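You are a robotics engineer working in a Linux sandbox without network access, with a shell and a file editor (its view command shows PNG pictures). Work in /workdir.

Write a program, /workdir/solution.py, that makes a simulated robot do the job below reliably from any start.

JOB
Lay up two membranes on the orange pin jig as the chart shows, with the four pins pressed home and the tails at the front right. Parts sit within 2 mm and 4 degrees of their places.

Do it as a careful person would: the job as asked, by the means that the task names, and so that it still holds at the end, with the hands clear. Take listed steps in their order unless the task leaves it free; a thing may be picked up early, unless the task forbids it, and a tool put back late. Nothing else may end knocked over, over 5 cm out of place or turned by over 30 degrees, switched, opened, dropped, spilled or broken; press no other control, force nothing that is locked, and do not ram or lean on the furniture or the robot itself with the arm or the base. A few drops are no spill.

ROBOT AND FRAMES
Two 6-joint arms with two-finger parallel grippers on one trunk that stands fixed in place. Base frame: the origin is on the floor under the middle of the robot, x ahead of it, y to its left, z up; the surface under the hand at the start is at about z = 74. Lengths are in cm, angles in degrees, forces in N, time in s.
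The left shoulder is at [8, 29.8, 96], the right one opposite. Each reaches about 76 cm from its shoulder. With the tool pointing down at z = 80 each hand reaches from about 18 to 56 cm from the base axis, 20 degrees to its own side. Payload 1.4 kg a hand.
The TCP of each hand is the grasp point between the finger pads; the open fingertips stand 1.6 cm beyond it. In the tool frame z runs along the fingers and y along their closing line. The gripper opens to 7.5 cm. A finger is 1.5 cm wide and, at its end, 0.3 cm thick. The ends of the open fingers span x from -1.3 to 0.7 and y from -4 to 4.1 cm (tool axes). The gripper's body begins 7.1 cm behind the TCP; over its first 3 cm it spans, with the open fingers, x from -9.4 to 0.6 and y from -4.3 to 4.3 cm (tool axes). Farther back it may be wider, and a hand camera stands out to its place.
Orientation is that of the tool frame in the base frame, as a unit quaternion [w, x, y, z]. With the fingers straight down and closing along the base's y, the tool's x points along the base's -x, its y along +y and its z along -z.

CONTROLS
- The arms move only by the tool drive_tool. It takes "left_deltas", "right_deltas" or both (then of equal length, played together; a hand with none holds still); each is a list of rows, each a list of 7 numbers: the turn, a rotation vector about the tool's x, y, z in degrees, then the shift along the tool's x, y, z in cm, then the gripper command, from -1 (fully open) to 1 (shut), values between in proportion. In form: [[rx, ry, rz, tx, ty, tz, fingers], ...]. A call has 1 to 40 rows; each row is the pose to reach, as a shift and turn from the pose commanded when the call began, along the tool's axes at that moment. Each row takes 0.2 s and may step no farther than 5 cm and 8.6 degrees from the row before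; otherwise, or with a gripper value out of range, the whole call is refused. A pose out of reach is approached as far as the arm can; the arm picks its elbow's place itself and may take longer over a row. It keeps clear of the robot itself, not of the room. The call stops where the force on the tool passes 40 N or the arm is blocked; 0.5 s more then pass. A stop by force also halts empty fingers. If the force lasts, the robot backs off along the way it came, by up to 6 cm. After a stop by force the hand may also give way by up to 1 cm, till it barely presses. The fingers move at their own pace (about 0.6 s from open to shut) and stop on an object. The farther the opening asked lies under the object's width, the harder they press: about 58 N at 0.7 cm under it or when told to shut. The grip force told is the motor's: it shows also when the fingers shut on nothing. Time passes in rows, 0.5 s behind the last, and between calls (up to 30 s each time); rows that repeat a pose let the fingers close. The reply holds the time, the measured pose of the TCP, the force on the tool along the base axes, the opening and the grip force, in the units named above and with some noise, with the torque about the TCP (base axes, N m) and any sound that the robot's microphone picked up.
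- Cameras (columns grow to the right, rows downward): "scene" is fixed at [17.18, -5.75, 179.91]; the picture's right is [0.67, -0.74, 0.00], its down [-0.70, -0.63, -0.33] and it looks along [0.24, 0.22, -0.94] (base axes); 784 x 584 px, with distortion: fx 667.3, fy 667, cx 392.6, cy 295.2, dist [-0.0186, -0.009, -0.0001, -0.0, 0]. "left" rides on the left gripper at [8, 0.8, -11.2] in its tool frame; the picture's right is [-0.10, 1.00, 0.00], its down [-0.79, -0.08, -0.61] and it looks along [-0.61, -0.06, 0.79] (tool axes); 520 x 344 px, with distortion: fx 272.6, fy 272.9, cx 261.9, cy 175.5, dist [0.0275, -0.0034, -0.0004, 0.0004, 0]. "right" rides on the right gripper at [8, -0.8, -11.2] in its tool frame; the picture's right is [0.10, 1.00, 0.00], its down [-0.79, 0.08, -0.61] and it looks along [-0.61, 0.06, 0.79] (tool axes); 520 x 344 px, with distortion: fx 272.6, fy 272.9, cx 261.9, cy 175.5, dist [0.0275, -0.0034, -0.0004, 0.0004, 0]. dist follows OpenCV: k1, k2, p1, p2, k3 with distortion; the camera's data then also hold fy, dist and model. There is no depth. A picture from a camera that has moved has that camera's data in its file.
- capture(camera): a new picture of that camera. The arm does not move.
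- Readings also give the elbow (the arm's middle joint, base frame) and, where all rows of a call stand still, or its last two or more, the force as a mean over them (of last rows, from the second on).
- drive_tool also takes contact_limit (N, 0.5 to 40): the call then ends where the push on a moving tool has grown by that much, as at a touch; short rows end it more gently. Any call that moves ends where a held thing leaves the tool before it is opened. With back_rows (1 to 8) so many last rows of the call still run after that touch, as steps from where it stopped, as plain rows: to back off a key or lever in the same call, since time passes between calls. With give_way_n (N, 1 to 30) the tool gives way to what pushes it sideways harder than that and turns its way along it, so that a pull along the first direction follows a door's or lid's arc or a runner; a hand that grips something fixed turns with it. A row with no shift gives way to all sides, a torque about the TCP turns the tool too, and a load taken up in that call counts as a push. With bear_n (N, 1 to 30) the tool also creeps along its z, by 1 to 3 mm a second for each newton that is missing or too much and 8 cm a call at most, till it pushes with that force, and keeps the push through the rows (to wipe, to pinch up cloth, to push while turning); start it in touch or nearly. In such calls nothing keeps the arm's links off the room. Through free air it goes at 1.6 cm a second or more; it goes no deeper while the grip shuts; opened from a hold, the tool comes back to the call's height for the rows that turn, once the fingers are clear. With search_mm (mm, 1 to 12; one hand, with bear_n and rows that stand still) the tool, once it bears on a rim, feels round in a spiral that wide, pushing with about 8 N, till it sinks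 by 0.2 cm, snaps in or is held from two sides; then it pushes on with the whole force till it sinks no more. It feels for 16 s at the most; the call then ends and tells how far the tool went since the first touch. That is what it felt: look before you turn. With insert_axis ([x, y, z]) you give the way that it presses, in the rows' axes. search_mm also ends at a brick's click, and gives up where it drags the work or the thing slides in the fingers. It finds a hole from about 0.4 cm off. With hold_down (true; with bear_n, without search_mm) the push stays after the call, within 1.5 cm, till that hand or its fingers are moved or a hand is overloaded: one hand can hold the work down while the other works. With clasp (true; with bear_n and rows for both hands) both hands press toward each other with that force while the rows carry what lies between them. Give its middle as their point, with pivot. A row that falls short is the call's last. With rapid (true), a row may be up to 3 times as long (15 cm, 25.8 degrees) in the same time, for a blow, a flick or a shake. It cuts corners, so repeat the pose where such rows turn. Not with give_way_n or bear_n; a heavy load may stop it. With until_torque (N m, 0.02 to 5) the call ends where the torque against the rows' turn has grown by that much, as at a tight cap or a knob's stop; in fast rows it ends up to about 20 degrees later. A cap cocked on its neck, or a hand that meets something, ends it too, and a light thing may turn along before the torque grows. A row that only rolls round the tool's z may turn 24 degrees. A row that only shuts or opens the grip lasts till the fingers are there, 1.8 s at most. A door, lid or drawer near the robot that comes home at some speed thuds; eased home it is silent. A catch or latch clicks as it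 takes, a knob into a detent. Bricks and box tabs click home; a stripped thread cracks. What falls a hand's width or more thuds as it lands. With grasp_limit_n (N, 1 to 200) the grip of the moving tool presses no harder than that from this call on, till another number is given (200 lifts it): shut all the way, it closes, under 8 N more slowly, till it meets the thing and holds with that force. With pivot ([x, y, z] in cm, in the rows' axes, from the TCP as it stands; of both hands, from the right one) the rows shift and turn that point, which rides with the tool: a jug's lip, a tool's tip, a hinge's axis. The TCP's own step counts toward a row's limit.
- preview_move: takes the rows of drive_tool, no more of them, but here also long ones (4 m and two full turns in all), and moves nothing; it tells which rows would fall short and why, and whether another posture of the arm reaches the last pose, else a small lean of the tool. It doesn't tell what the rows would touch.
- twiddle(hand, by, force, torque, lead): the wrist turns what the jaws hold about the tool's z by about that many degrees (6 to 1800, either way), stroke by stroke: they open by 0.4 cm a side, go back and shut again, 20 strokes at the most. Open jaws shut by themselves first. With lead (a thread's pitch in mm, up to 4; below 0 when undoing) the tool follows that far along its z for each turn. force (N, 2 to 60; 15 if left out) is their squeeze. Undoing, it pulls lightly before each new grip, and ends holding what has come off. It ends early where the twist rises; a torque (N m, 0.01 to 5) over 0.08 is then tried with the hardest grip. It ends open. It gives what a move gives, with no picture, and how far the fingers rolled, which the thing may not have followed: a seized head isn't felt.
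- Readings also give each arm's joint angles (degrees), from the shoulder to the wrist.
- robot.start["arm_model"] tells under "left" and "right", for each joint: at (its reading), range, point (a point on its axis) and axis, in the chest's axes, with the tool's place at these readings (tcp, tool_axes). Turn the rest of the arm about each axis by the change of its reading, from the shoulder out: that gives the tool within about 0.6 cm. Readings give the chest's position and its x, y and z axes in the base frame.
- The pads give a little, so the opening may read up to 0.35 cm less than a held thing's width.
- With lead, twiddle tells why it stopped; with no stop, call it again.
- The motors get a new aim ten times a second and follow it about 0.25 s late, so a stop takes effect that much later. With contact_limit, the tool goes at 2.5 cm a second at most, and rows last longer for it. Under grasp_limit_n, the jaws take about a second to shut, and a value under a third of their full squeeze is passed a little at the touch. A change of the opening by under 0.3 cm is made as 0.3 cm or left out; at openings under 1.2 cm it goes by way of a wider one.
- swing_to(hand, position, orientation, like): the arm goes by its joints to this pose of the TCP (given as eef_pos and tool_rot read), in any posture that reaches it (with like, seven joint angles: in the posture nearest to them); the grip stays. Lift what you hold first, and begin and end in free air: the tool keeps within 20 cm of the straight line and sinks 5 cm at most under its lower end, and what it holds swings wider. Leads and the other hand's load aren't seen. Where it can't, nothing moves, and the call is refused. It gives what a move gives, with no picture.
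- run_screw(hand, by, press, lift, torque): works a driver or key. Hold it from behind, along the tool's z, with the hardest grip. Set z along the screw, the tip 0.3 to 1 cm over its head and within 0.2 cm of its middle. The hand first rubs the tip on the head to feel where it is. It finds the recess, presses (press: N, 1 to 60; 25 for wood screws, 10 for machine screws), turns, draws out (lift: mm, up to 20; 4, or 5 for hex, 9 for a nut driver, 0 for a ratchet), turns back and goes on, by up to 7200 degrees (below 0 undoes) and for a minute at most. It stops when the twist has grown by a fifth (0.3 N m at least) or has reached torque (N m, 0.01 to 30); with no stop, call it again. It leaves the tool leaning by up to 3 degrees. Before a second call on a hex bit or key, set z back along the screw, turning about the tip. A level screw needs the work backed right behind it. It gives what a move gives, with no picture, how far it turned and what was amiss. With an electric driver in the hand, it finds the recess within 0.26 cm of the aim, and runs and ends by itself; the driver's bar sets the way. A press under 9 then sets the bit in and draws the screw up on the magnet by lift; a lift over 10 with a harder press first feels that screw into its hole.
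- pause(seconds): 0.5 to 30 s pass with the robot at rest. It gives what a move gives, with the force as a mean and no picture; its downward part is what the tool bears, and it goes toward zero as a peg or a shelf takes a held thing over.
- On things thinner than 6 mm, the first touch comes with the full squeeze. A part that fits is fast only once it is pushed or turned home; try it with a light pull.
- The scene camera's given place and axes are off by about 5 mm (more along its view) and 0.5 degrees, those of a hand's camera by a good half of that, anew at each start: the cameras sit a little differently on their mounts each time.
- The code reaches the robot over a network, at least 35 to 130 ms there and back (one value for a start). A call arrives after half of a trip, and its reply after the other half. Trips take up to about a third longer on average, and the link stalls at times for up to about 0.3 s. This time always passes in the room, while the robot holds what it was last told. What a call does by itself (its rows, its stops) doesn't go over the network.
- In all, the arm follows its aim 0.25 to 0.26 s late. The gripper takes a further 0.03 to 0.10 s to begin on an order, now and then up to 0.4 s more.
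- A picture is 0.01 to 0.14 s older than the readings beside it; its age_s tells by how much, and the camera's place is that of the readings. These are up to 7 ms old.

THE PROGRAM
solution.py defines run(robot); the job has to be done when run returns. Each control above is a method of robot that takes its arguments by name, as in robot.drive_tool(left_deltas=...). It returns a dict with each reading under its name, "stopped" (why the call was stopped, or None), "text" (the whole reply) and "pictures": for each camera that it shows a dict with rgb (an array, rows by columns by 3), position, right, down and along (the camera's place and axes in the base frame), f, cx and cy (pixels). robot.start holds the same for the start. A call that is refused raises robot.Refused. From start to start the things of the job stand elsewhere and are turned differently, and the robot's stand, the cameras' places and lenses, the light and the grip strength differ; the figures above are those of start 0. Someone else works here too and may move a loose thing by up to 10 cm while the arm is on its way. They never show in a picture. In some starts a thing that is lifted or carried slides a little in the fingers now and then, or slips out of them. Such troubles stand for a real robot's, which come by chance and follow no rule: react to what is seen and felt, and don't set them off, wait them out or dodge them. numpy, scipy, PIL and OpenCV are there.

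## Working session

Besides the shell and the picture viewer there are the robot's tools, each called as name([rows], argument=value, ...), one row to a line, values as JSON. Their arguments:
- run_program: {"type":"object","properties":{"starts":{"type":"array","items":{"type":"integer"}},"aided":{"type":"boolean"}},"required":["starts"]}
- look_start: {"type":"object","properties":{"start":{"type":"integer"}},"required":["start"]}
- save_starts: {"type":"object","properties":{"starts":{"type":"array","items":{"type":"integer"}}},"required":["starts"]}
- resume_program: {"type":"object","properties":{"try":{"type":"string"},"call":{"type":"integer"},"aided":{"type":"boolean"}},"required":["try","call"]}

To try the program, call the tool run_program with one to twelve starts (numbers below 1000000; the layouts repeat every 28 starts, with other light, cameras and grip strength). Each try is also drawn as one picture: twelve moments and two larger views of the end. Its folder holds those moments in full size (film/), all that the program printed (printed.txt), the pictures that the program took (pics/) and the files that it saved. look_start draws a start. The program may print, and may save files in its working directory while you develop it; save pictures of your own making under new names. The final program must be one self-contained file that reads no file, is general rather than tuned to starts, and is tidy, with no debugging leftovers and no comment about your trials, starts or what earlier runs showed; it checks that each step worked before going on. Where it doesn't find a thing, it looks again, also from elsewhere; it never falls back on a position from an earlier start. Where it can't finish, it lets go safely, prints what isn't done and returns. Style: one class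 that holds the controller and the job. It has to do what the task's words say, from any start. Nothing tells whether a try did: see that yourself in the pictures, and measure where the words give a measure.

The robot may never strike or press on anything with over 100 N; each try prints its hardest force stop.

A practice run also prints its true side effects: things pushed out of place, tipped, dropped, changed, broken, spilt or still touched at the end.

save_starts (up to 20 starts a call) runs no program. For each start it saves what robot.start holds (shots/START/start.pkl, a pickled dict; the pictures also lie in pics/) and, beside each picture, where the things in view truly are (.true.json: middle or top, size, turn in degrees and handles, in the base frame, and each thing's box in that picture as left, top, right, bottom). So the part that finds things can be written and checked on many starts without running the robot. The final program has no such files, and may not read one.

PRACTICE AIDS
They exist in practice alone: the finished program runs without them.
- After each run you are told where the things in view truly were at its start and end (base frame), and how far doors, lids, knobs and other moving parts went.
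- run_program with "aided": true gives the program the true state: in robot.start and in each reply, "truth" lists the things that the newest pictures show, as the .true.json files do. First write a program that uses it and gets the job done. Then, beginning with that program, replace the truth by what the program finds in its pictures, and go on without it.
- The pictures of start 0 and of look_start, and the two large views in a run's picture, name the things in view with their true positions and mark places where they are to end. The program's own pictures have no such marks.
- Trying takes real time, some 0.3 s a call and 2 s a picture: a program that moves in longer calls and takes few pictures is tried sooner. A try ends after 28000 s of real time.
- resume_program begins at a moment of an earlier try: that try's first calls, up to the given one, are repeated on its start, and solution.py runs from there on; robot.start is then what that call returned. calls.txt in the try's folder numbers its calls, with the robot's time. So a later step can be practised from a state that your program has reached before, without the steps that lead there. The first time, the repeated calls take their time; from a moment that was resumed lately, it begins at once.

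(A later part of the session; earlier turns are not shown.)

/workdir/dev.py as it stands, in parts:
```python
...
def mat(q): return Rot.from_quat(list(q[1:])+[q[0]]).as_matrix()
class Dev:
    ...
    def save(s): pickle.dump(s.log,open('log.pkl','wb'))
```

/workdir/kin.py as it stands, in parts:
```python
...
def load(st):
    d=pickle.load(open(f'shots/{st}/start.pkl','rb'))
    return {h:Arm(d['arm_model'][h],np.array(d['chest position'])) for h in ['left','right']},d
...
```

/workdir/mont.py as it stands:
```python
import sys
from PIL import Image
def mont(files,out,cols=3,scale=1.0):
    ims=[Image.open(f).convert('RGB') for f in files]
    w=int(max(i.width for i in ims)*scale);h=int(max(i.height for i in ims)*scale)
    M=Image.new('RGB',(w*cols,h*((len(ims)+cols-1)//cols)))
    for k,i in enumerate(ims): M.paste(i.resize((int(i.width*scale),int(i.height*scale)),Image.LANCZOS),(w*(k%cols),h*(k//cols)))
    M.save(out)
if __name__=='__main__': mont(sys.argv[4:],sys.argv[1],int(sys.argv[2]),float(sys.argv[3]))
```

run_program(starts=[8], aided=true)

```text
start 8: the program ran to its end; ended at 32 s after 46 calls; force stops 0; side effects: none; picture: runs/006_start8/film.png
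truly, at the start (base frame, cm): pin jig middle [43.5, -1.0, 74.6], turned -90.0 degrees; clear keypad film middle [34.3, 27.7, 76.0], turned -101.0 degrees; green keypad film middle [43.1, 26.1, 76.0], turned -101.0 degrees; white spacer film middle [52.3, 26.3, 76.0], turned -101.0 degrees; white spacer film middle [28.7, -26.7, 76.0], turned -93.0 degrees; clear keypad film middle [37.6, -29.0, 76.0], turned -93.0 degrees; green keypad film middle [46.6, -29.5, 76.0], turned -93.0 degrees; register pin middle [30.8, 8.0, 75.7], turned -91.0 degrees; register pin middle [30.7, 4.6, 75.7], turned -91.0 degrees; register pin middle [30.7, 1.2, 75.7], turned -91.0 degrees; register pin middle [30.7, -2.2, 75.7], turned -91.0 degrees; pin block middle [30.7, 2.9, 74.6], turned -91.0 degrees; film rest middle [37.7, -27.1, 75.0], turned -93.0 degrees; film rest middle [43.5, 27.9, 75.0], turned -101.0 degrees; lay-up chart middle [69.9, -0.6, 87.3], turned -88.0 degrees
truly, at the end (base frame, cm): pin jig middle [43.5, -1.0, 74.6], turned -90.0 degrees; clear keypad film middle [34.3, 27.7, 76.0], turned -101.0 degrees; green keypad film middle [43.1, 26.1, 76.0], turned -101.0 degrees; white spacer film middle [52.3, 26.3, 76.0], turned -101.0 degrees; white spacer film middle [28.7, -26.7, 76.0], turned -93.0 degrees; clear keypad film middle [37.6, -29.0, 76.0], turned -93.0 degrees; green keypad film middle [46.6, -29.5, 76.0], turned -93.0 degrees; register pin middle [30.8, 8.0, 75.7], turned -91.0 degrees; register pin middle [30.7, 4.6, 75.7], turned -91.0 degrees; register pin middle [30.7, 1.2, 75.7], turned -91.0 degrees; register pin middle [30.7, -2.2, 75.7], turned -91.0 degrees; film rest middle [37.7, -27.1, 75.0], turned -93.0 degrees; film rest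 middle [43.5, 27.9, 75.0], turned -101.0 degrees
5.88  83.85]
look 16 [ 40.16 -29.13  80.46]
look 18 [ 37.56 -29.82  83.85]
look 20 [ 37.64 -28.18  83.85]
REFUSED swing_to it found no way there; nothing moved
look 22 [ 46.56 -30.32  83.85]
look 24 [ 46.64 -28.68  83.85]
look 26 [ 36.35 -38.75  82.46]
look 28 [ 29.93 -27.1   82.46]
7.49 []
5.59 []
3.8 []
1.9 []
0.0 []
{'stopped': None, 'text': 'right hand would fall short: row 1 (row 1: joint 4 at its end (1 is at the shoulder); short by 14.0 cm and 0.0 degrees; no clear posture reaches the last pose from here)', 'right hand would fall short': 'row 1 (row 1: joint 4 at its end (1 is at the shoulder); short by 14.0 cm and 0.0 degrees; no clear posture reaches the last pose from here)', 'truth': [{'name': 'pin jig', 'centre': [43.5, -1.0, 74.6], 'size': [26.0, 17.6, 1.2], 'yaw': -90.0, 'tilt': 0, 'foot_top_z': [74.0, 75.2]}, {'name': 'clear keypad film', 'centre': [34.3, 27.7, 76.0], 'size': [21.8, 5.6, 0.1], 'yaw': -101.0, 'tilt': 0, 'foot_top_z': [76.0, 76.1]}, {'name': 'green keypad film', 'centre': [43.1, 26.1, 76.0], 'size': [21.8, 5.6, 0.1], 'yaw': -101.0, 'tilt': 0, 'foot_top_z': [76.0, 76.1]}, {'name': 'white spacer film', 'centre': [52.3, 26.3, 76.0], 'size': [18.0, 5.6, 0.1], 'yaw': -101.0, 'tilt': 0, 'foot_top_z': [76.0, 76.1]}, {'name': 'white spacer film', 'centre': [28.7, -26.7, 76.0], 'size': [18.0, 5.6, 0.1], 'yaw': -93.0, 'tilt': 0, 'foot_top_z': [76.0, 76.1]}, {'name': 'clear keypad film', 'centre': [37.6, -29.0, 76.0], 'size': [21.8, 5.6, 0.1], 'yaw': -93.0, 'tilt': 0, 'foot_top_z': [76.0, 76.1]}, {'name': 'green keypad film', 'centre': [46.6, -29.5, 76.0], 'size': [21.8, 5.6, 0.1], 'yaw': -93.0, 'tilt': 0, 'foot_top_z': [76.0, 76.1]}, {'name': 'register pin', 'centre': [30.8, 8.0, 75.7], 'size': [0.8, 0.8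, 3.0], 'yaw': -91.0, 'tilt': 0, 'foot_top_z': [74.2, 77.2]}, {'name': 'register pin', 'centre': [30.7, 4.6, 75.7], 'size': [0.8, 0.8, 3.0], 'yaw': -91.0, 'tilt': 0, 'foot_top_z': [74.2, 77.2]}, {'name': 'register pin', 'centre': [30.7, 1.2, 75.7], 'size': [0.8, 0.8, 3.0], 'yaw': -91.0, 'tilt': 0, 'foot_top_z': [74.2, 77.2]}, {'name': 'register pin', 'centre': [30.7, -2.2, 75.7], 'size': [0.8, 0.8, 3.0], 'yaw': -91.0, 'tilt': 0, 'foot_top_z': [74.2, 77.2]}, {'name': 'film rest', 'centre': [37.7, -27.1, 75.0], 'size': [15.0, 23.0, 2.0], 'yaw': -93.0, 'tilt': 0, 'foot_top_z': [74.0, 76.0]}, {'name': 'film rest', 'centre': [43.5, 27.9, 75.0], 'size': [15.0, 23.0, 2.0], 'yaw': -101.0, 'tilt': 0, 'foot_top_z': [74.0, 76.0]}], 'pictures': {}}
```

```bash
cd /workdir; ls runs/006_start8/pics/*.png | xargs -n1 basename | tr '\n' ' '; python3 mont.py pics/a.png 4 1 $(ls runs/006_start8/pics/*t.png | tail -n +3 | head -16); python3 mont.py pics/b.png 3 1 $(ls runs/006_start8/pics/*right.png | tail -6) 
```

```text
000_left.png 000_right.png 000_scene.png 003_scene.png 010_left.png 012_left.png 016_right.png 018_right.png 020_right.png 022_right.png 025_right.png 027_right.png 030_right.png 033_right.png 035_right.png 037_right.png 041_right.png 043_right.png 045_right.png 047_right.png 050_right.png 
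```

View /workdir/pics/a.png

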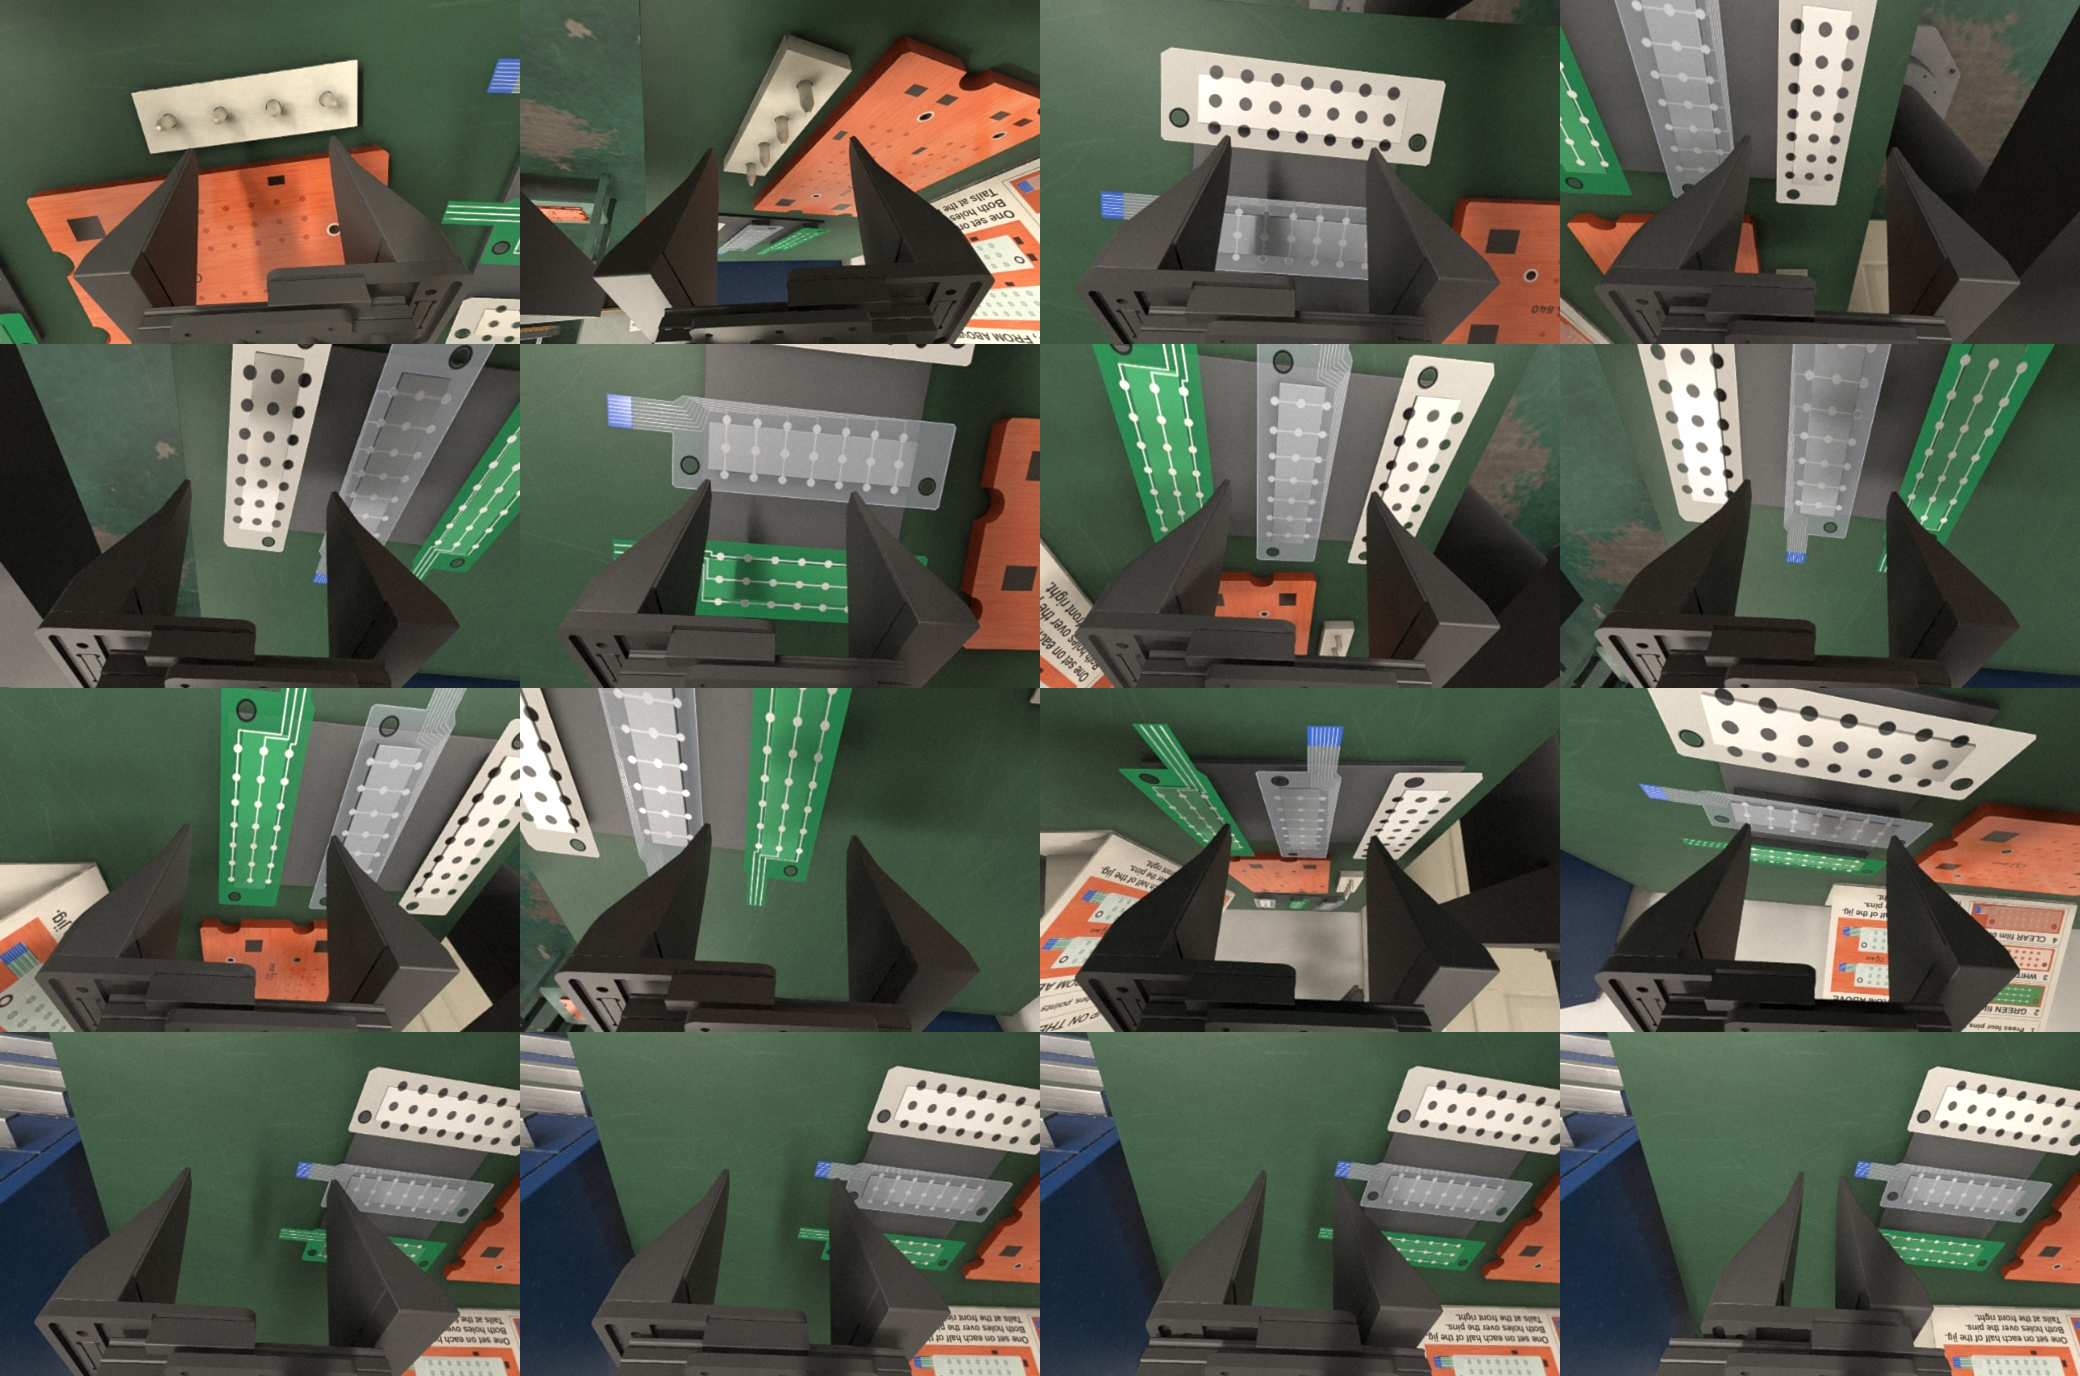

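View /workdir/pics/b.png

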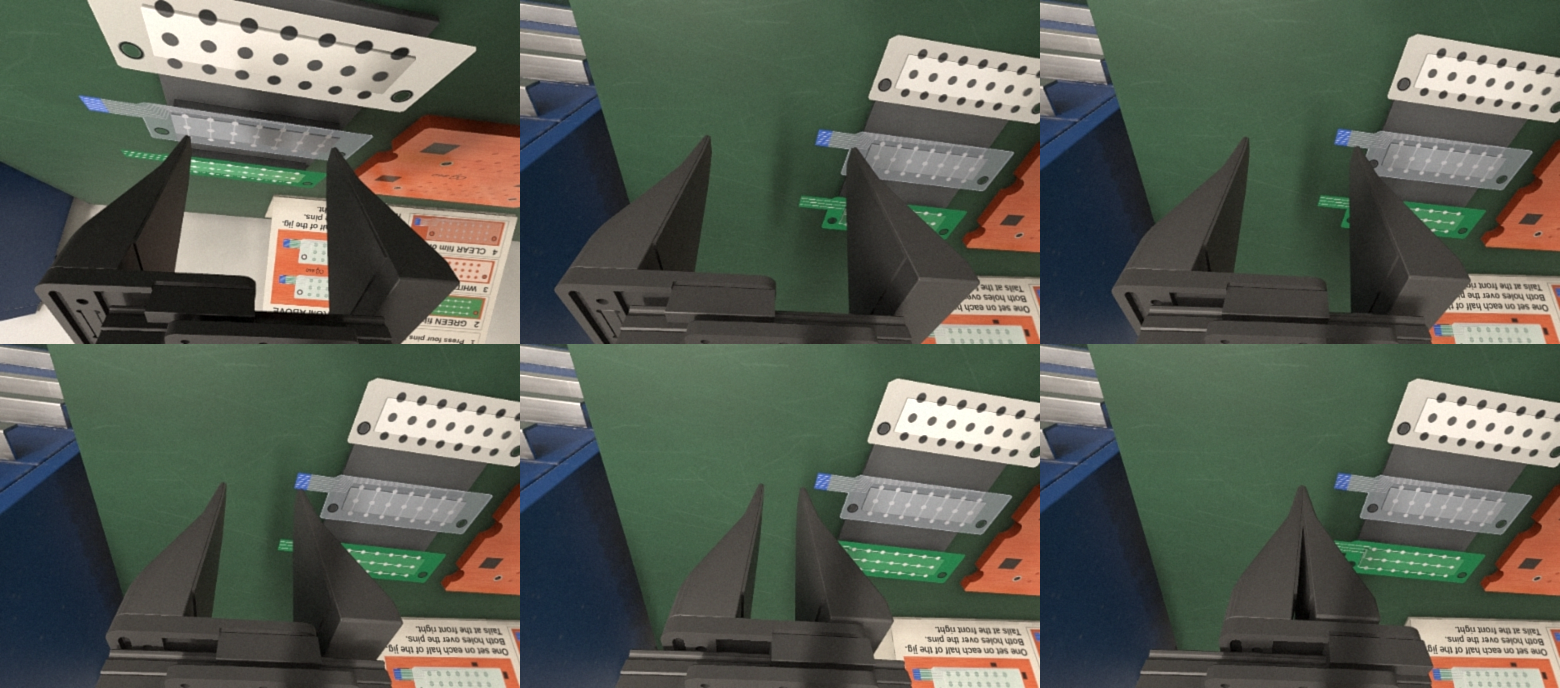

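```bash
cd /workdir; cat > vis0.py <<'E'
import numpy as np,cv2,json,pickle
from PIL import Image
from scipy.spatial.transform import Rotation as Rot
np.set_printoptions(precision=2,suppress=True,linewidth=200)
def loadpic(path):
    j=json.load(open(path[:-4]+'.json')); j['rgb']=np.array(Image.open(path).convert('RGB')); return j
def camof(p):
    R=np.array([p['right'],p['down'],p['along']]).T; u,_,v=np.linalg.svd(R)
    return u@v,np.array(p['position'],float),np.array([[p['f'],0,p['cx']],[0,p['fy'],p['cy']],[0,0,1]]),np.array(p['dist'],float)
def proj(P,R,t,K,D):
    c=(P-t)@R; x=c[...,0]/c[...,2]; y=c[...,1]/c[...,2]; r2=x*x+y*y; k=1+D[0]*r2+D[1]*r2*r2
    xd=x*k+2*D[2]*x*y+D[3]*(r2+2*x*x); yd=y*k+D[2]*(r2+2*y*y)+2*D[3]*x*y
    return np.stack([K[0,0]*xd+K[0,2],K[1,1]*yd+K[1,2]],-1)
def rect(p,c,yaw,hw,hh,res,cam=None):
    R,t,K,D=cam or camof(p)
    u,v=np.meshgrid(np.arange(-hw,hw+1e-6,1/res),np.arange(hh,-hh-1e-6,-1/res))
    a=np.radians(yaw); P=np.stack([c[0]+u*np.cos(a)-v*np.sin(a),c[1]+u*np.sin(a)+v*np.cos(a),0*u+c[2]],-1)
    uv=proj(P,R,t,K,D).astype(np.float32)
    return cv2.remap(p['rgb'],uv[...,0],uv[...,1],cv2.INTER_CUBIC)
def grid(im,hw,hh,res,step=1):
    im=im.copy()
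    for x in np.arange(-int(hw),int(hw)+1,step):
        X=int((x+hw)*res); cv2.line(im,(X,0),(X,8),(255,255,0)); cv2.putText(im,str(x),(X-6,20),0,.4,(255,255,0))
        for y in np.arange(-int(hh),int(hh)+1,step):
            Y=int((hh-y)*res); im[max(0,Y-1):Y+1,max(0,X-1):X+1]=(0,255,255)
    for y in np.arange(-int(hh),int(hh)+1,step): cv2.putText(im,str(y),(0,int((hh-y)*res)+4),0,.4,(255,255,0))
    return im
E
python3 -c "
from vis0 import *
p=loadpic('runs/006_start8/pics/003_scene.png')
a=grid(rect(p,[43.5,-1,75.2],-90,15,10,40),15,10,40)
b=[grid(rect(p,c,-93,15,4,40),15,4,40) for c in ([28.7,-26.7,76.05],[37.7,-27.1,76.05],[46.7,-27.6,76.05])]
Image.fromarray(np.vstack([a]+b)).save('pics/a.png')
"
```

```text
(no output)
```

View /workdir/pics/a.png

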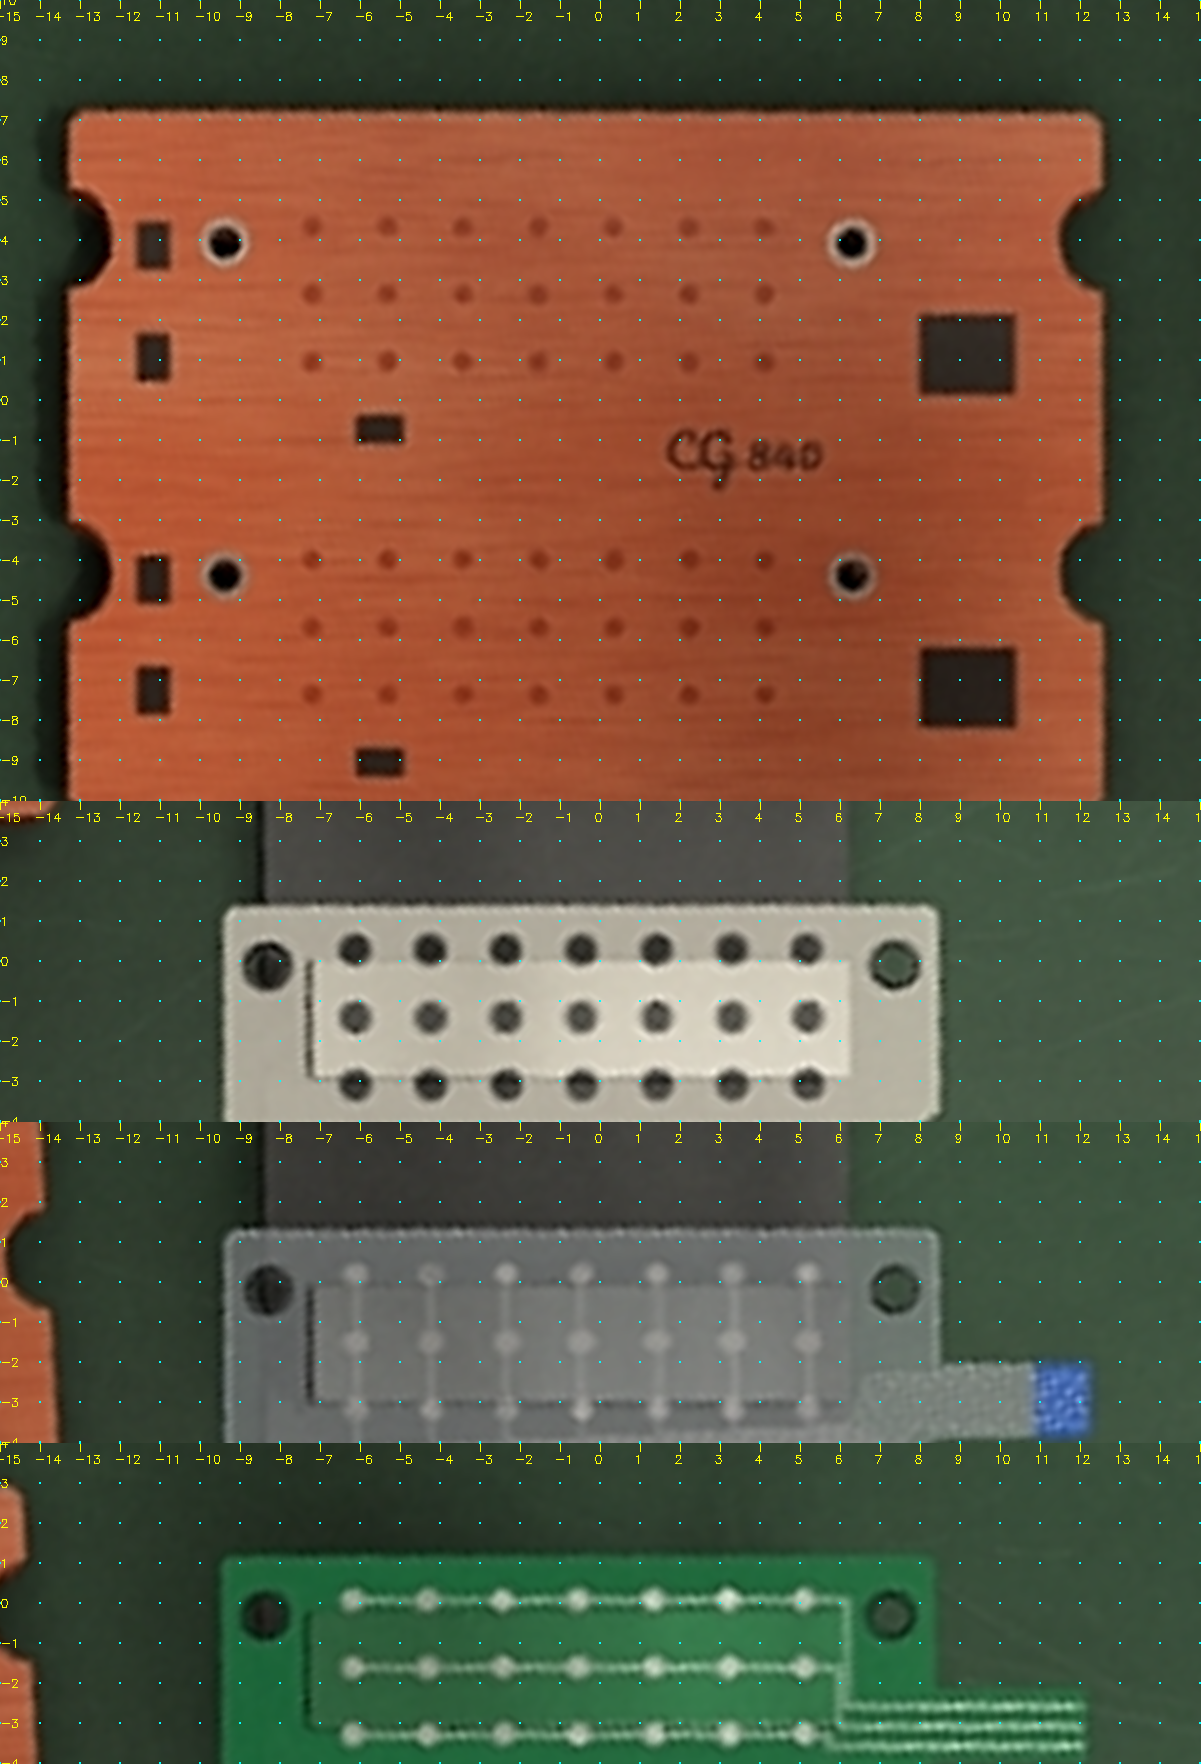

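```bash
cd /workdir; cat > vis1.py <<'E'
from vis0 import *
from scipy.optimize import least_squares
from scipy.spatial import cKDTree
PITCH=np.array([1.9,1.7])
def pose(R,t):
    T=np.eye(4);T[:3,:3]=R;T[:3,3]=t;return T
def flat(x,y,z,yaw): return pose(Rot.from_euler('z',yaw,degrees=True).as_matrix(),[x,y,z])
inv=np.linalg.inv
def app(T,P): return np.asarray(P)@T[:3,:3].T+T[:3,3]
def view(p):
    R,t,K,D=camof(p); return dict(rgb=p['rgb'],T=pose(R,t),K=K,D=D)
def pix(v,c):
    z=np.maximum(c[...,2],1e-3);D=v['D'];K=v['K']
    x=np.clip(c[...,0]/z,-2,2); y=np.clip(c[...,1]/z,-2,2); r2=x*x+y*y; k=1+D[0]*r2+D[1]*r2*r2
    xd=x*k+2*D[2]*x*y+D[3]*(r2+2*x*x); yd=y*k+D[2]*(r2+2*y*y)+2*D[3]*x*y
    return np.stack([K[0,0]*xd+K[0,2],K[1,1]*yd+K[1,2]],-1)
def warp(v,M,hw,hh,res):
    u,w=np.meshgrid(np.arange(-hw,hw+1e-6,1/res),np.arange(-hh,hh+1e-6,1/res))
    uv=pix(v,app(M,np.stack([u,w,0*u],-1))).astype(np.float32)
    im=cv2.remap(v['rgb'].astype(np.float32),uv[...,0],uv[...,1],cv2.INTER_CUBIC,borderMode=cv2.BORDER_REPLICATE)
    H,W=v['rgb'].shape[:2]
    return np.clip(im,0,255),(uv[...,0]>1)&(uv[...,0]<W-2)&(uv[...,1]>1)&(uv[...,1]<H-2)
def blobs(im,ok,res,rad,sign,thr):
    g=sign*np.log(im.mean(2)+15); s=rad*res*.7
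    g=cv2.GaussianBlur(g,(0,0),s)
    xx=cv2.Sobel(g,-1,2,0,ksize=3)/4;yy=cv2.Sobel(g,-1,0,2,ksize=3)/4;xy=cv2.Sobel(g,-1,1,1,ksize=3)/4
    lo=(-(xx+yy)/2-np.sqrt((xx-yy)**2/4+xy**2))*s*s
    det=np.sqrt(np.maximum(xx*yy-xy*xy,0))*s*s*(lo>0)
    k=int(rad*res*2)|1
    ok=cv2.erode(ok.astype(np.uint8),np.ones((k,k)))>0; ok[:2]=ok[-2:]=False; ok[:,:2]=ok[:,-2:]=False
    y,x=np.nonzero((det==cv2.dilate(det,np.ones((k,k))))&(lo>thr)&ok)
    dx=(det[y,x+1]-det[y,x-1])/(2*(2*det[y,x]-det[y,x+1]-det[y,x-1])+1e-9)
    dy=(det[y+1,x]-det[y-1,x])/(2*(2*det[y,x]-det[y+1,x]-det[y-1,x])+1e-9)
    return np.c_[x+dx-(im.shape[1]-1)/2,y+dy-(im.shape[0]-1)/2]/res,lo[y,x]
def lattices(P,S):
    if len(P)<6: return []
    tree=cKDTree(P); out=[]; used=set()
    for i in np.argsort(-S):
        if i in used: continue
        nb=[j for j in tree.query_ball_point(P[i],2.5) if np.linalg.norm(P[j]-P[i])>1.2]
        best=None
        for j in nb:
            for k in nb:
                a,b=P[j]-P[i],P[k]-P[i]
                if (a[0]*b[1]-a[1]*b[0])<.93*np.linalg.norm(a)*np.linalg.norm(b): continue
                d,m=tree.query(P[i]+a+b)
                if d>.2: continue
                L={(0,0):i,(1,0):j,(0,1):k,(1,1):m}
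                while True:
                    ij=np.array(list(L),float);pts=P[list(L.values())]
                    cand={(c[0]+e[0],c[1]+e[1]) for c in L for e in[(1,0),(-1,0),(0,1),(0,-1),(1,1),(-1,-1),(1,-1),(-1,1)]}-set(L)
                    cand=list(cand); c=np.array(cand,float)
                    if len(L)>=8: 
                        H,_=cv2.findHomography(ij,pts)
                        if H is None: break
                        pr=cv2.perspectiveTransform(c[None],H)[0]
                    else: pr=np.c_[c,np.ones(len(c))]@np.linalg.lstsq(np.c_[ij,np.ones(len(ij))],pts,rcond=None)[0]
                    d,m=tree.query(np.nan_to_num(pr)); new={cand[n]:m[n] for n in range(len(c)) if d[n]<.2 and m[n] not in L.values()}
                    if not new: break
                    L.update(new)
                if best is None or len(L)>len(best): best=L
        if best and len(best)>=7: out.append(best); used|=set(best.values())
    return out
def fit(v,M0,X,uv,w=None):
    def mk(x): return M0@pose(Rot.from_rotvec(x[:3]).as_matrix(),x[3:])
    r=least_squares(lambda x:(pix(v,app(mk(x),X))-uv).ravel(),np.zeros(6),loss='soft_l1',f_scale=.5)
    return mk(r.x),r.fun.reshape(-1,2)
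G=np.array([[i*1.9,j*1.7,0] for i in range(-3,4) for j in (-1,0,1)])
JG=np.vstack([G+[-1.2,4.2,0],G+[-1.2,-4.2,0]])
PAR={'jig':(.23,-1,.012),'white':(.4,-1,.03),'green':(.3,1,.02),'clear':(.3,1,.01)}
def track(v,M,kind,X,tol=(.4,.2,.15)):
    for t in tol:
        im,ok=warp(v,M,15,10,12); P,S=blobs(im,ok,12,*PAR[kind])
        d,m=cKDTree(P).query(X[:,:2]); k=d<t
        uv=pix(v,app(M,np.c_[P[m[k]],np.zeros(k.sum())]))
        M,res=fit(v,M,X[k],uv)
    return M,k,res,uv
def acquire(v,W,kind):
    M=inv(v['T'])@W; X=JG if kind=='jig' else G
    im,ok=warp(v,M,20,16,10); P,S=blobs(im,ok,10,*PAR[kind]); best=None
    for L in lattices(P,S):
        ij=np.array(list(L),float);pts=P[list(L.values())]
        A=np.linalg.lstsq(np.c_[ij,np.ones(len(ij))],pts,rcond=None)[0]
        for _ in range(4):
            if A[0,0]>.8*np.linalg.norm(A[0]): break
            ij=np.c_[ij[:,1],-ij[:,0]]; A=np.linalg.lstsq(np.c_[ij,np.ones(len(ij))],pts,rcond=None)[0]
        ij-=ij.min(0); uv=pix(v,app(M,np.c_[pts,np.zeros(len(pts))]))
        for o in X:
            Y=o+np.c_[ij*PITCH,np.zeros(len(ij))]
            k=cKDTree(X).query(Y)[0]<.1
            if k.sum()<max(7,len(Y)-2) : continue
            M1,res=fit(v,M,Y[k],uv[k])
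            E=inv(M)@M1; cam=np.linalg.norm(inv(M1)[:3,3]-inv(M)[:3,3])
            sc=k.sum()*.3-cam
            if best is None or sc>best[0]: best=(sc,M1)
    if best is None: return None
    return track(v,best[1],kind,X)
E
cat > t1.py <<'E'
from vis1 import *
import glob
ims=[]
for f in sorted(glob.glob('runs/005_start16/pics/0*left.png'))[1:8]:
    v=view(loadpic(f)); W=flat(38.5,9,75.2,-90)
    r=acquire(v,W,'jig')
    if r is None: print(f,'none'); continue
    M,k,res,uv=r; C=W@inv(M)
    print(f[-12:],k.sum(),res.std(),'dpos',C[:3,3]-v['T'][:3,3],'drot',np.degrees(Rot.from_matrix(C[:3,:3]@v['T'][:3,:3].T).as_rotvec()))
    ims.append(warp(v,M,14,10,30)[0][::-1])
Image.fromarray(np.vstack([np.hstack([grid(i.astype(np.uint8),14,10,30) for i in ims[a:a+2]]) for a in (0,5)])).save('pics/a.png')
ims=[]
for n,kind,c in [(16,'white',[28.7,-26.7]),(22,'clear',[37.7,-27.1]),(30,'green',[46.7,-27.6]),(33,'green',[46.7,-27.6]),(25,'clear',[37.7,-27.1]),(27,'clear',[37.7,-27.1])]:
    v=view(loadpic(f'runs/006_start8/pics/{n:03d}_right.png')); W=flat(*c,76.05,-93)
    M,k,res,uv=acquire(v,W,kind);C=W@inv(M)
    print(n,k.sum(),res.std(),'dpos',C[:3,3]-v['T'][:3,3],'drot',np.degrees(Rot.from_matrix(C[:3,:3]@v['T'][:3,:3].T).as_rotvec()))
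    ims.append(grid(warp(v,M,14,3.5,60)[0][::-1].astype(np.uint8),14,3.5,60))
Image.fromarray(np.vstack(ims[:3])).save('pics/b.png')
E
time python3 t1.py
```

```text
005_left.png 6 0.8241556482668784 dpos [-4.29  0.65 -4.11] drot [-6.16  2.98 -1.28]
007_left.png 7 0.6906145247498385 dpos [-3.76 -3.28 -1.79] drot [13.37  6.92  7.31]
009_left.png 21 0.10476130535132917 dpos [-0.67 -0.8   0.51] drot [1.92 0.21 2.54]
011_left.png 21 0.11314160443053757 dpos [-0.84 -0.87  0.37] drot [ 1.91 -0.36  2.34]
014_left.png 8 0.43649428840406895 dpos [-2.   -6.59 -0.42] drot [11.34  8.36 15.  ]
016_left.png 30 0.10892975967448461 dpos [-0.82  0.77  0.82] drot [ 1.56 -1.12  2.41]
018_left.png 8 0.727647258156009 dpos [-4.85 -1.83 -3.08] drot [14.94  4.61 11.23]
16 21 0.10454085533753343 dpos [ 0.67 -0.28  0.29] drot [0.49 1.48 0.74]
22 21 0.17461137208925992 dpos [ 0.45 -0.45  0.25] drot [0.99 0.94 0.39]
30 21 0.05514815826169799 dpos [ 0.63 -0.35 -0.35] drot [0.52 2.38 0.92]
33 18 0.06908968680095037 dpos [ 0.16  0.08 -0.2 ] drot [-0.13  1.79  1.2 ]
25 21 0.12961251972952179 dpos [ 0.58 -0.24 -0.37] drot [0.51 2.45 0.94]
27 17 0.15252211026240345 dpos [ 0.2   0.09 -0.13] drot [0.15 1.97 1.23]
real	0m37.753s
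user	0m37.025s
sys	0m0.774s
```

View /workdir/pics/a.png

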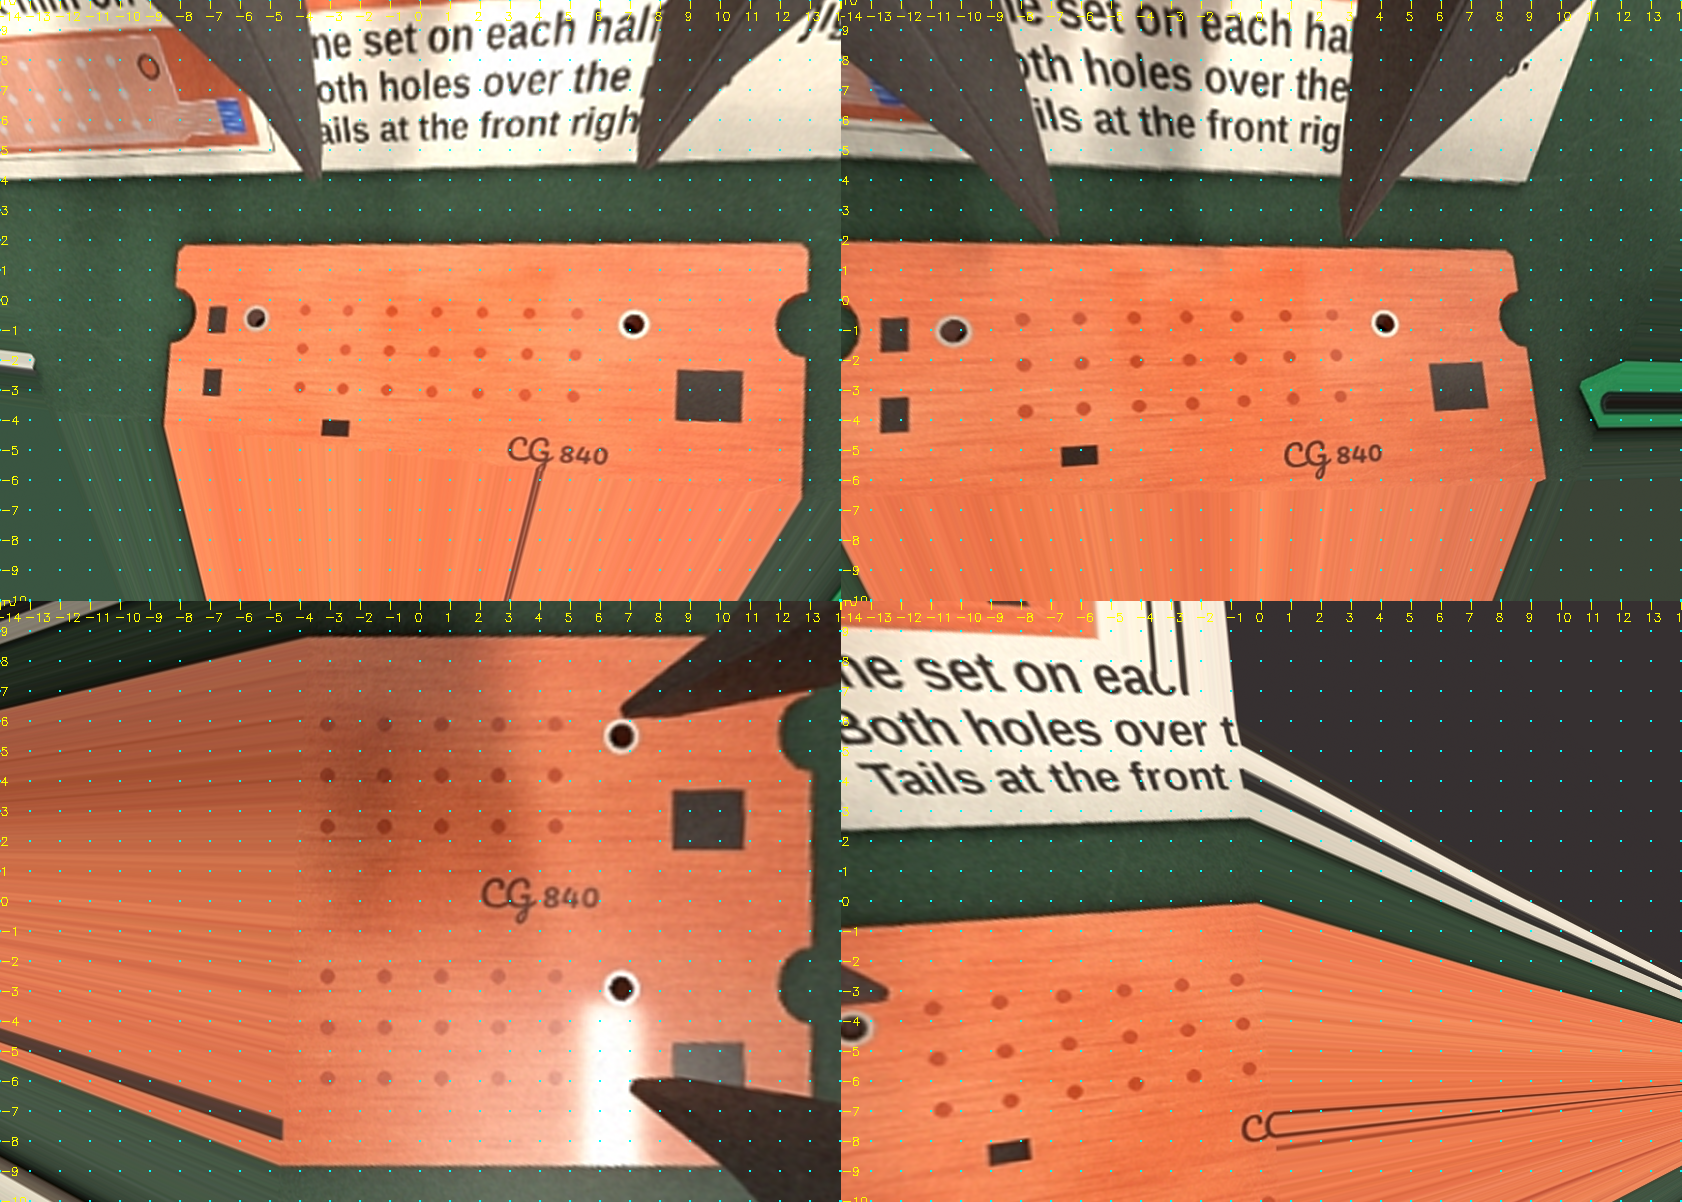

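View /workdir/pics/b.png

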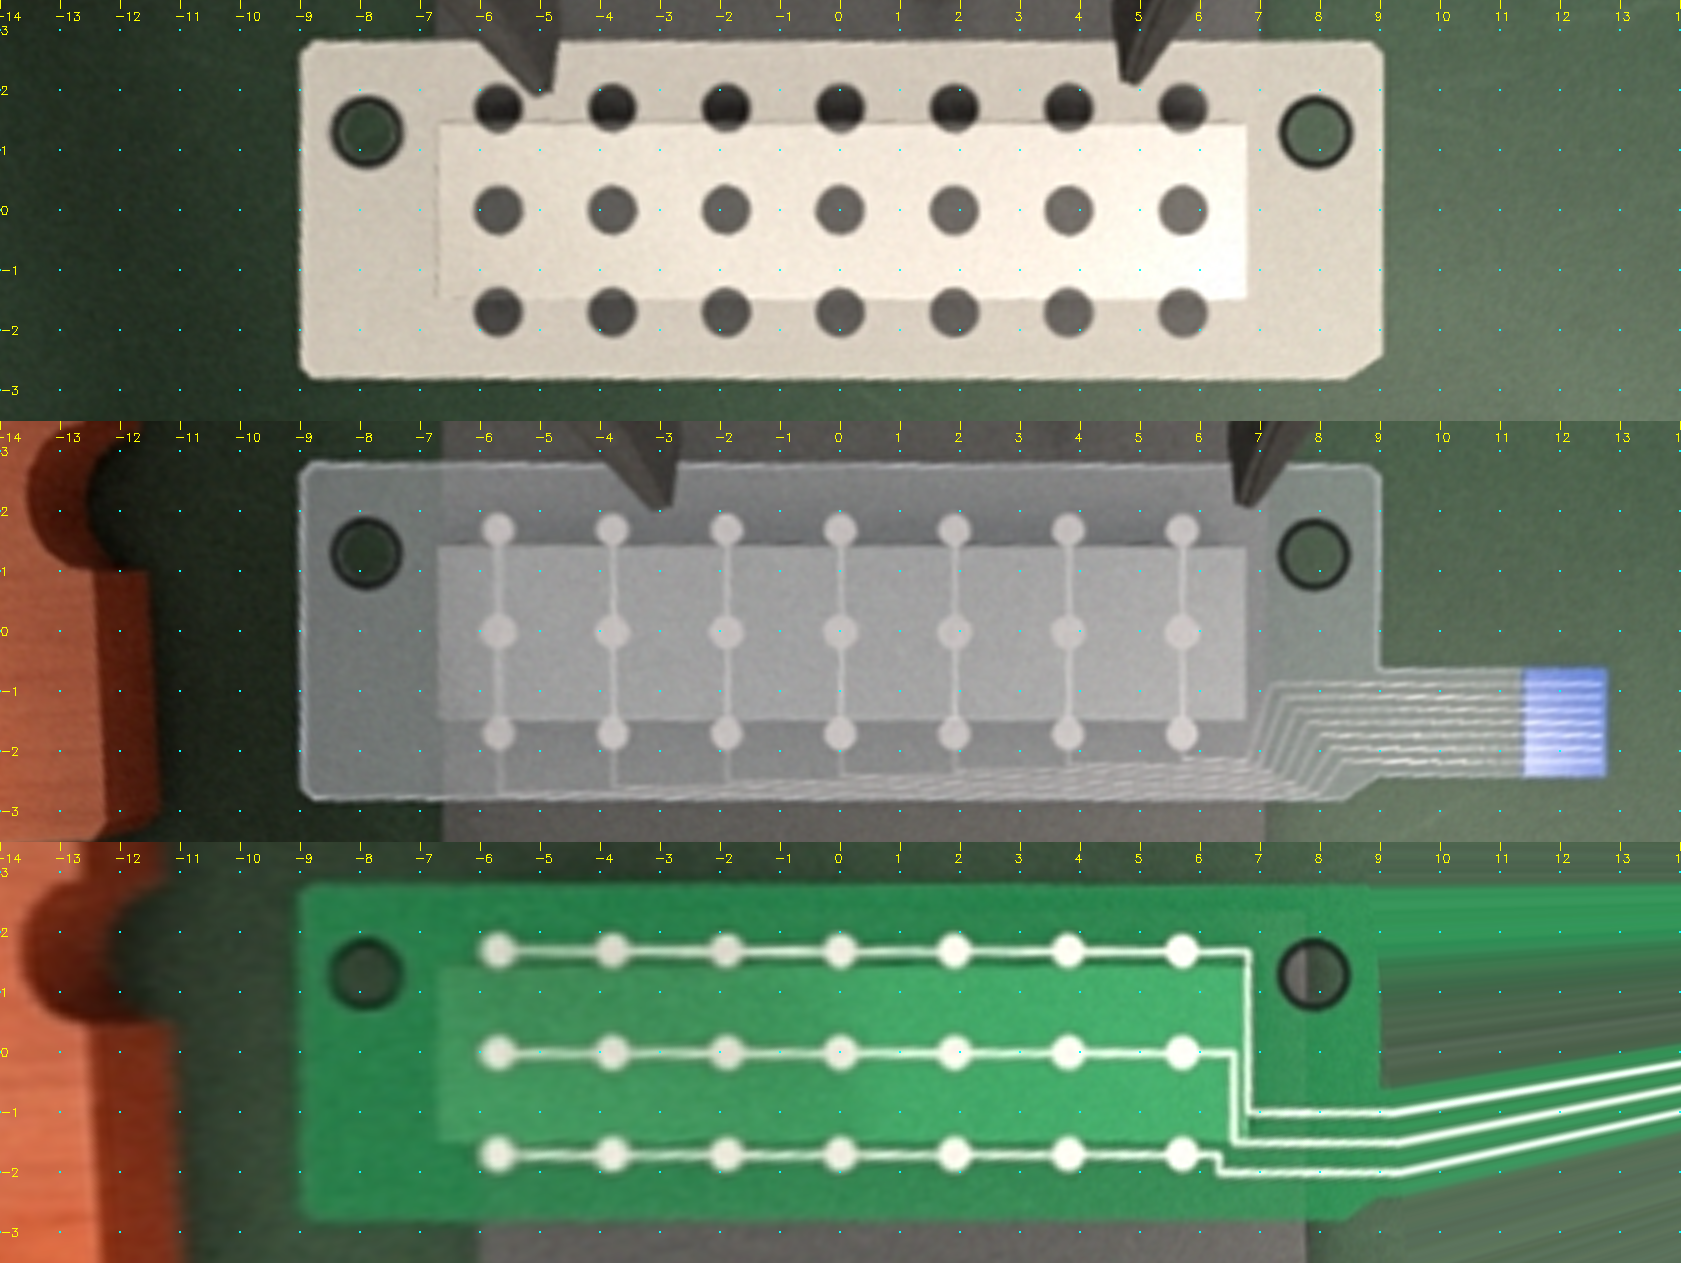

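```bash
cd /workdir; cat > t2.py <<'E'
from vis1 import *
log=pickle.load(open('runs/006_start8/log.pkl','rb'))
import dev
last=None; out=[]
for n,k,r in log:
    if 'right_eef_pos' in r: last=r
    if n=='capture' and k['camera']=='right': out.append((last,r['pictures']['right']))
def back(v,C,uv,x):
    d=np.r_[cv2.undistortPoints(np.array([[uv]],float),v['K'],v['D'])[0,0],1]; d=C[:3,:3]@d
    return C[:3,3]+d*(x-C[0,3])/d[0]
ims=[]
for i in (-5,-4,-1):
    r,p=out[i]; v=view(p); C=inv(pose(dev.mat(r['right_tool_rot']),r['right_eef_pos']))@v['T']; print(C[:3,3],r['right_width'])
    im=cv2.resize(np.clip(p['rgb']*1.8,0,255).astype(np.uint8),None,fx=3,fy=3,interpolation=cv2.INTER_CUBIC); w=r['right_width']/2
    for s in(-1,1):
        for P in [(.5,0,1.6),(.5,.3,1.6),(.5,0,0),(.5,0,-7.1),(-9.4,0,-7.1),(.5,2.3,-5),(.5,1,-2)]:
            u=pix(v,app(inv(C),[P[0],s*(w+P[1]),P[2]])); cv2.circle(im,tuple(int(a*3+1) for a in u),3,(255,255,0),-1)
    ims.append(im[380:])
    if i==-5:
        for uv in [(189,137),(332,146),(36,290),(458,282),(150,180),(110,225),(75,268),(370,185),(420,235),(180,272),(330,300)]: print(uv,back(v,C,uv,.5))
Image.fromarray(np.vstack(ims)).save('pics/a.png')
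E
python3 t2.py
```

```text
[  8.06  -0.7  -11.16] 7.49
(189, 137) [ 0.5  -3.8   1.45]
(332, 146) [0.5  3.96 1.78]
(36, 290) [ 0.5  -6.04 -7.14]
(458, 282) [ 0.5   6.43 -6.19]
(150, 180) [ 0.5  -4.63 -2.26]
(110, 225) [ 0.5  -5.16 -4.77]
(75, 268) [ 0.5  -5.42 -6.44]
(370, 185) [ 0.5   5.06 -1.45]
(420, 235) [ 0.5   6.08 -4.29]
(180, 272) [ 0.5  -2.43 -6.41]
(330, 300) [ 0.5   2.05 -7.05]
[  8.06  -0.68 -11.13] 5.59
[  8.04  -0.67 -11.15] 0.0
```

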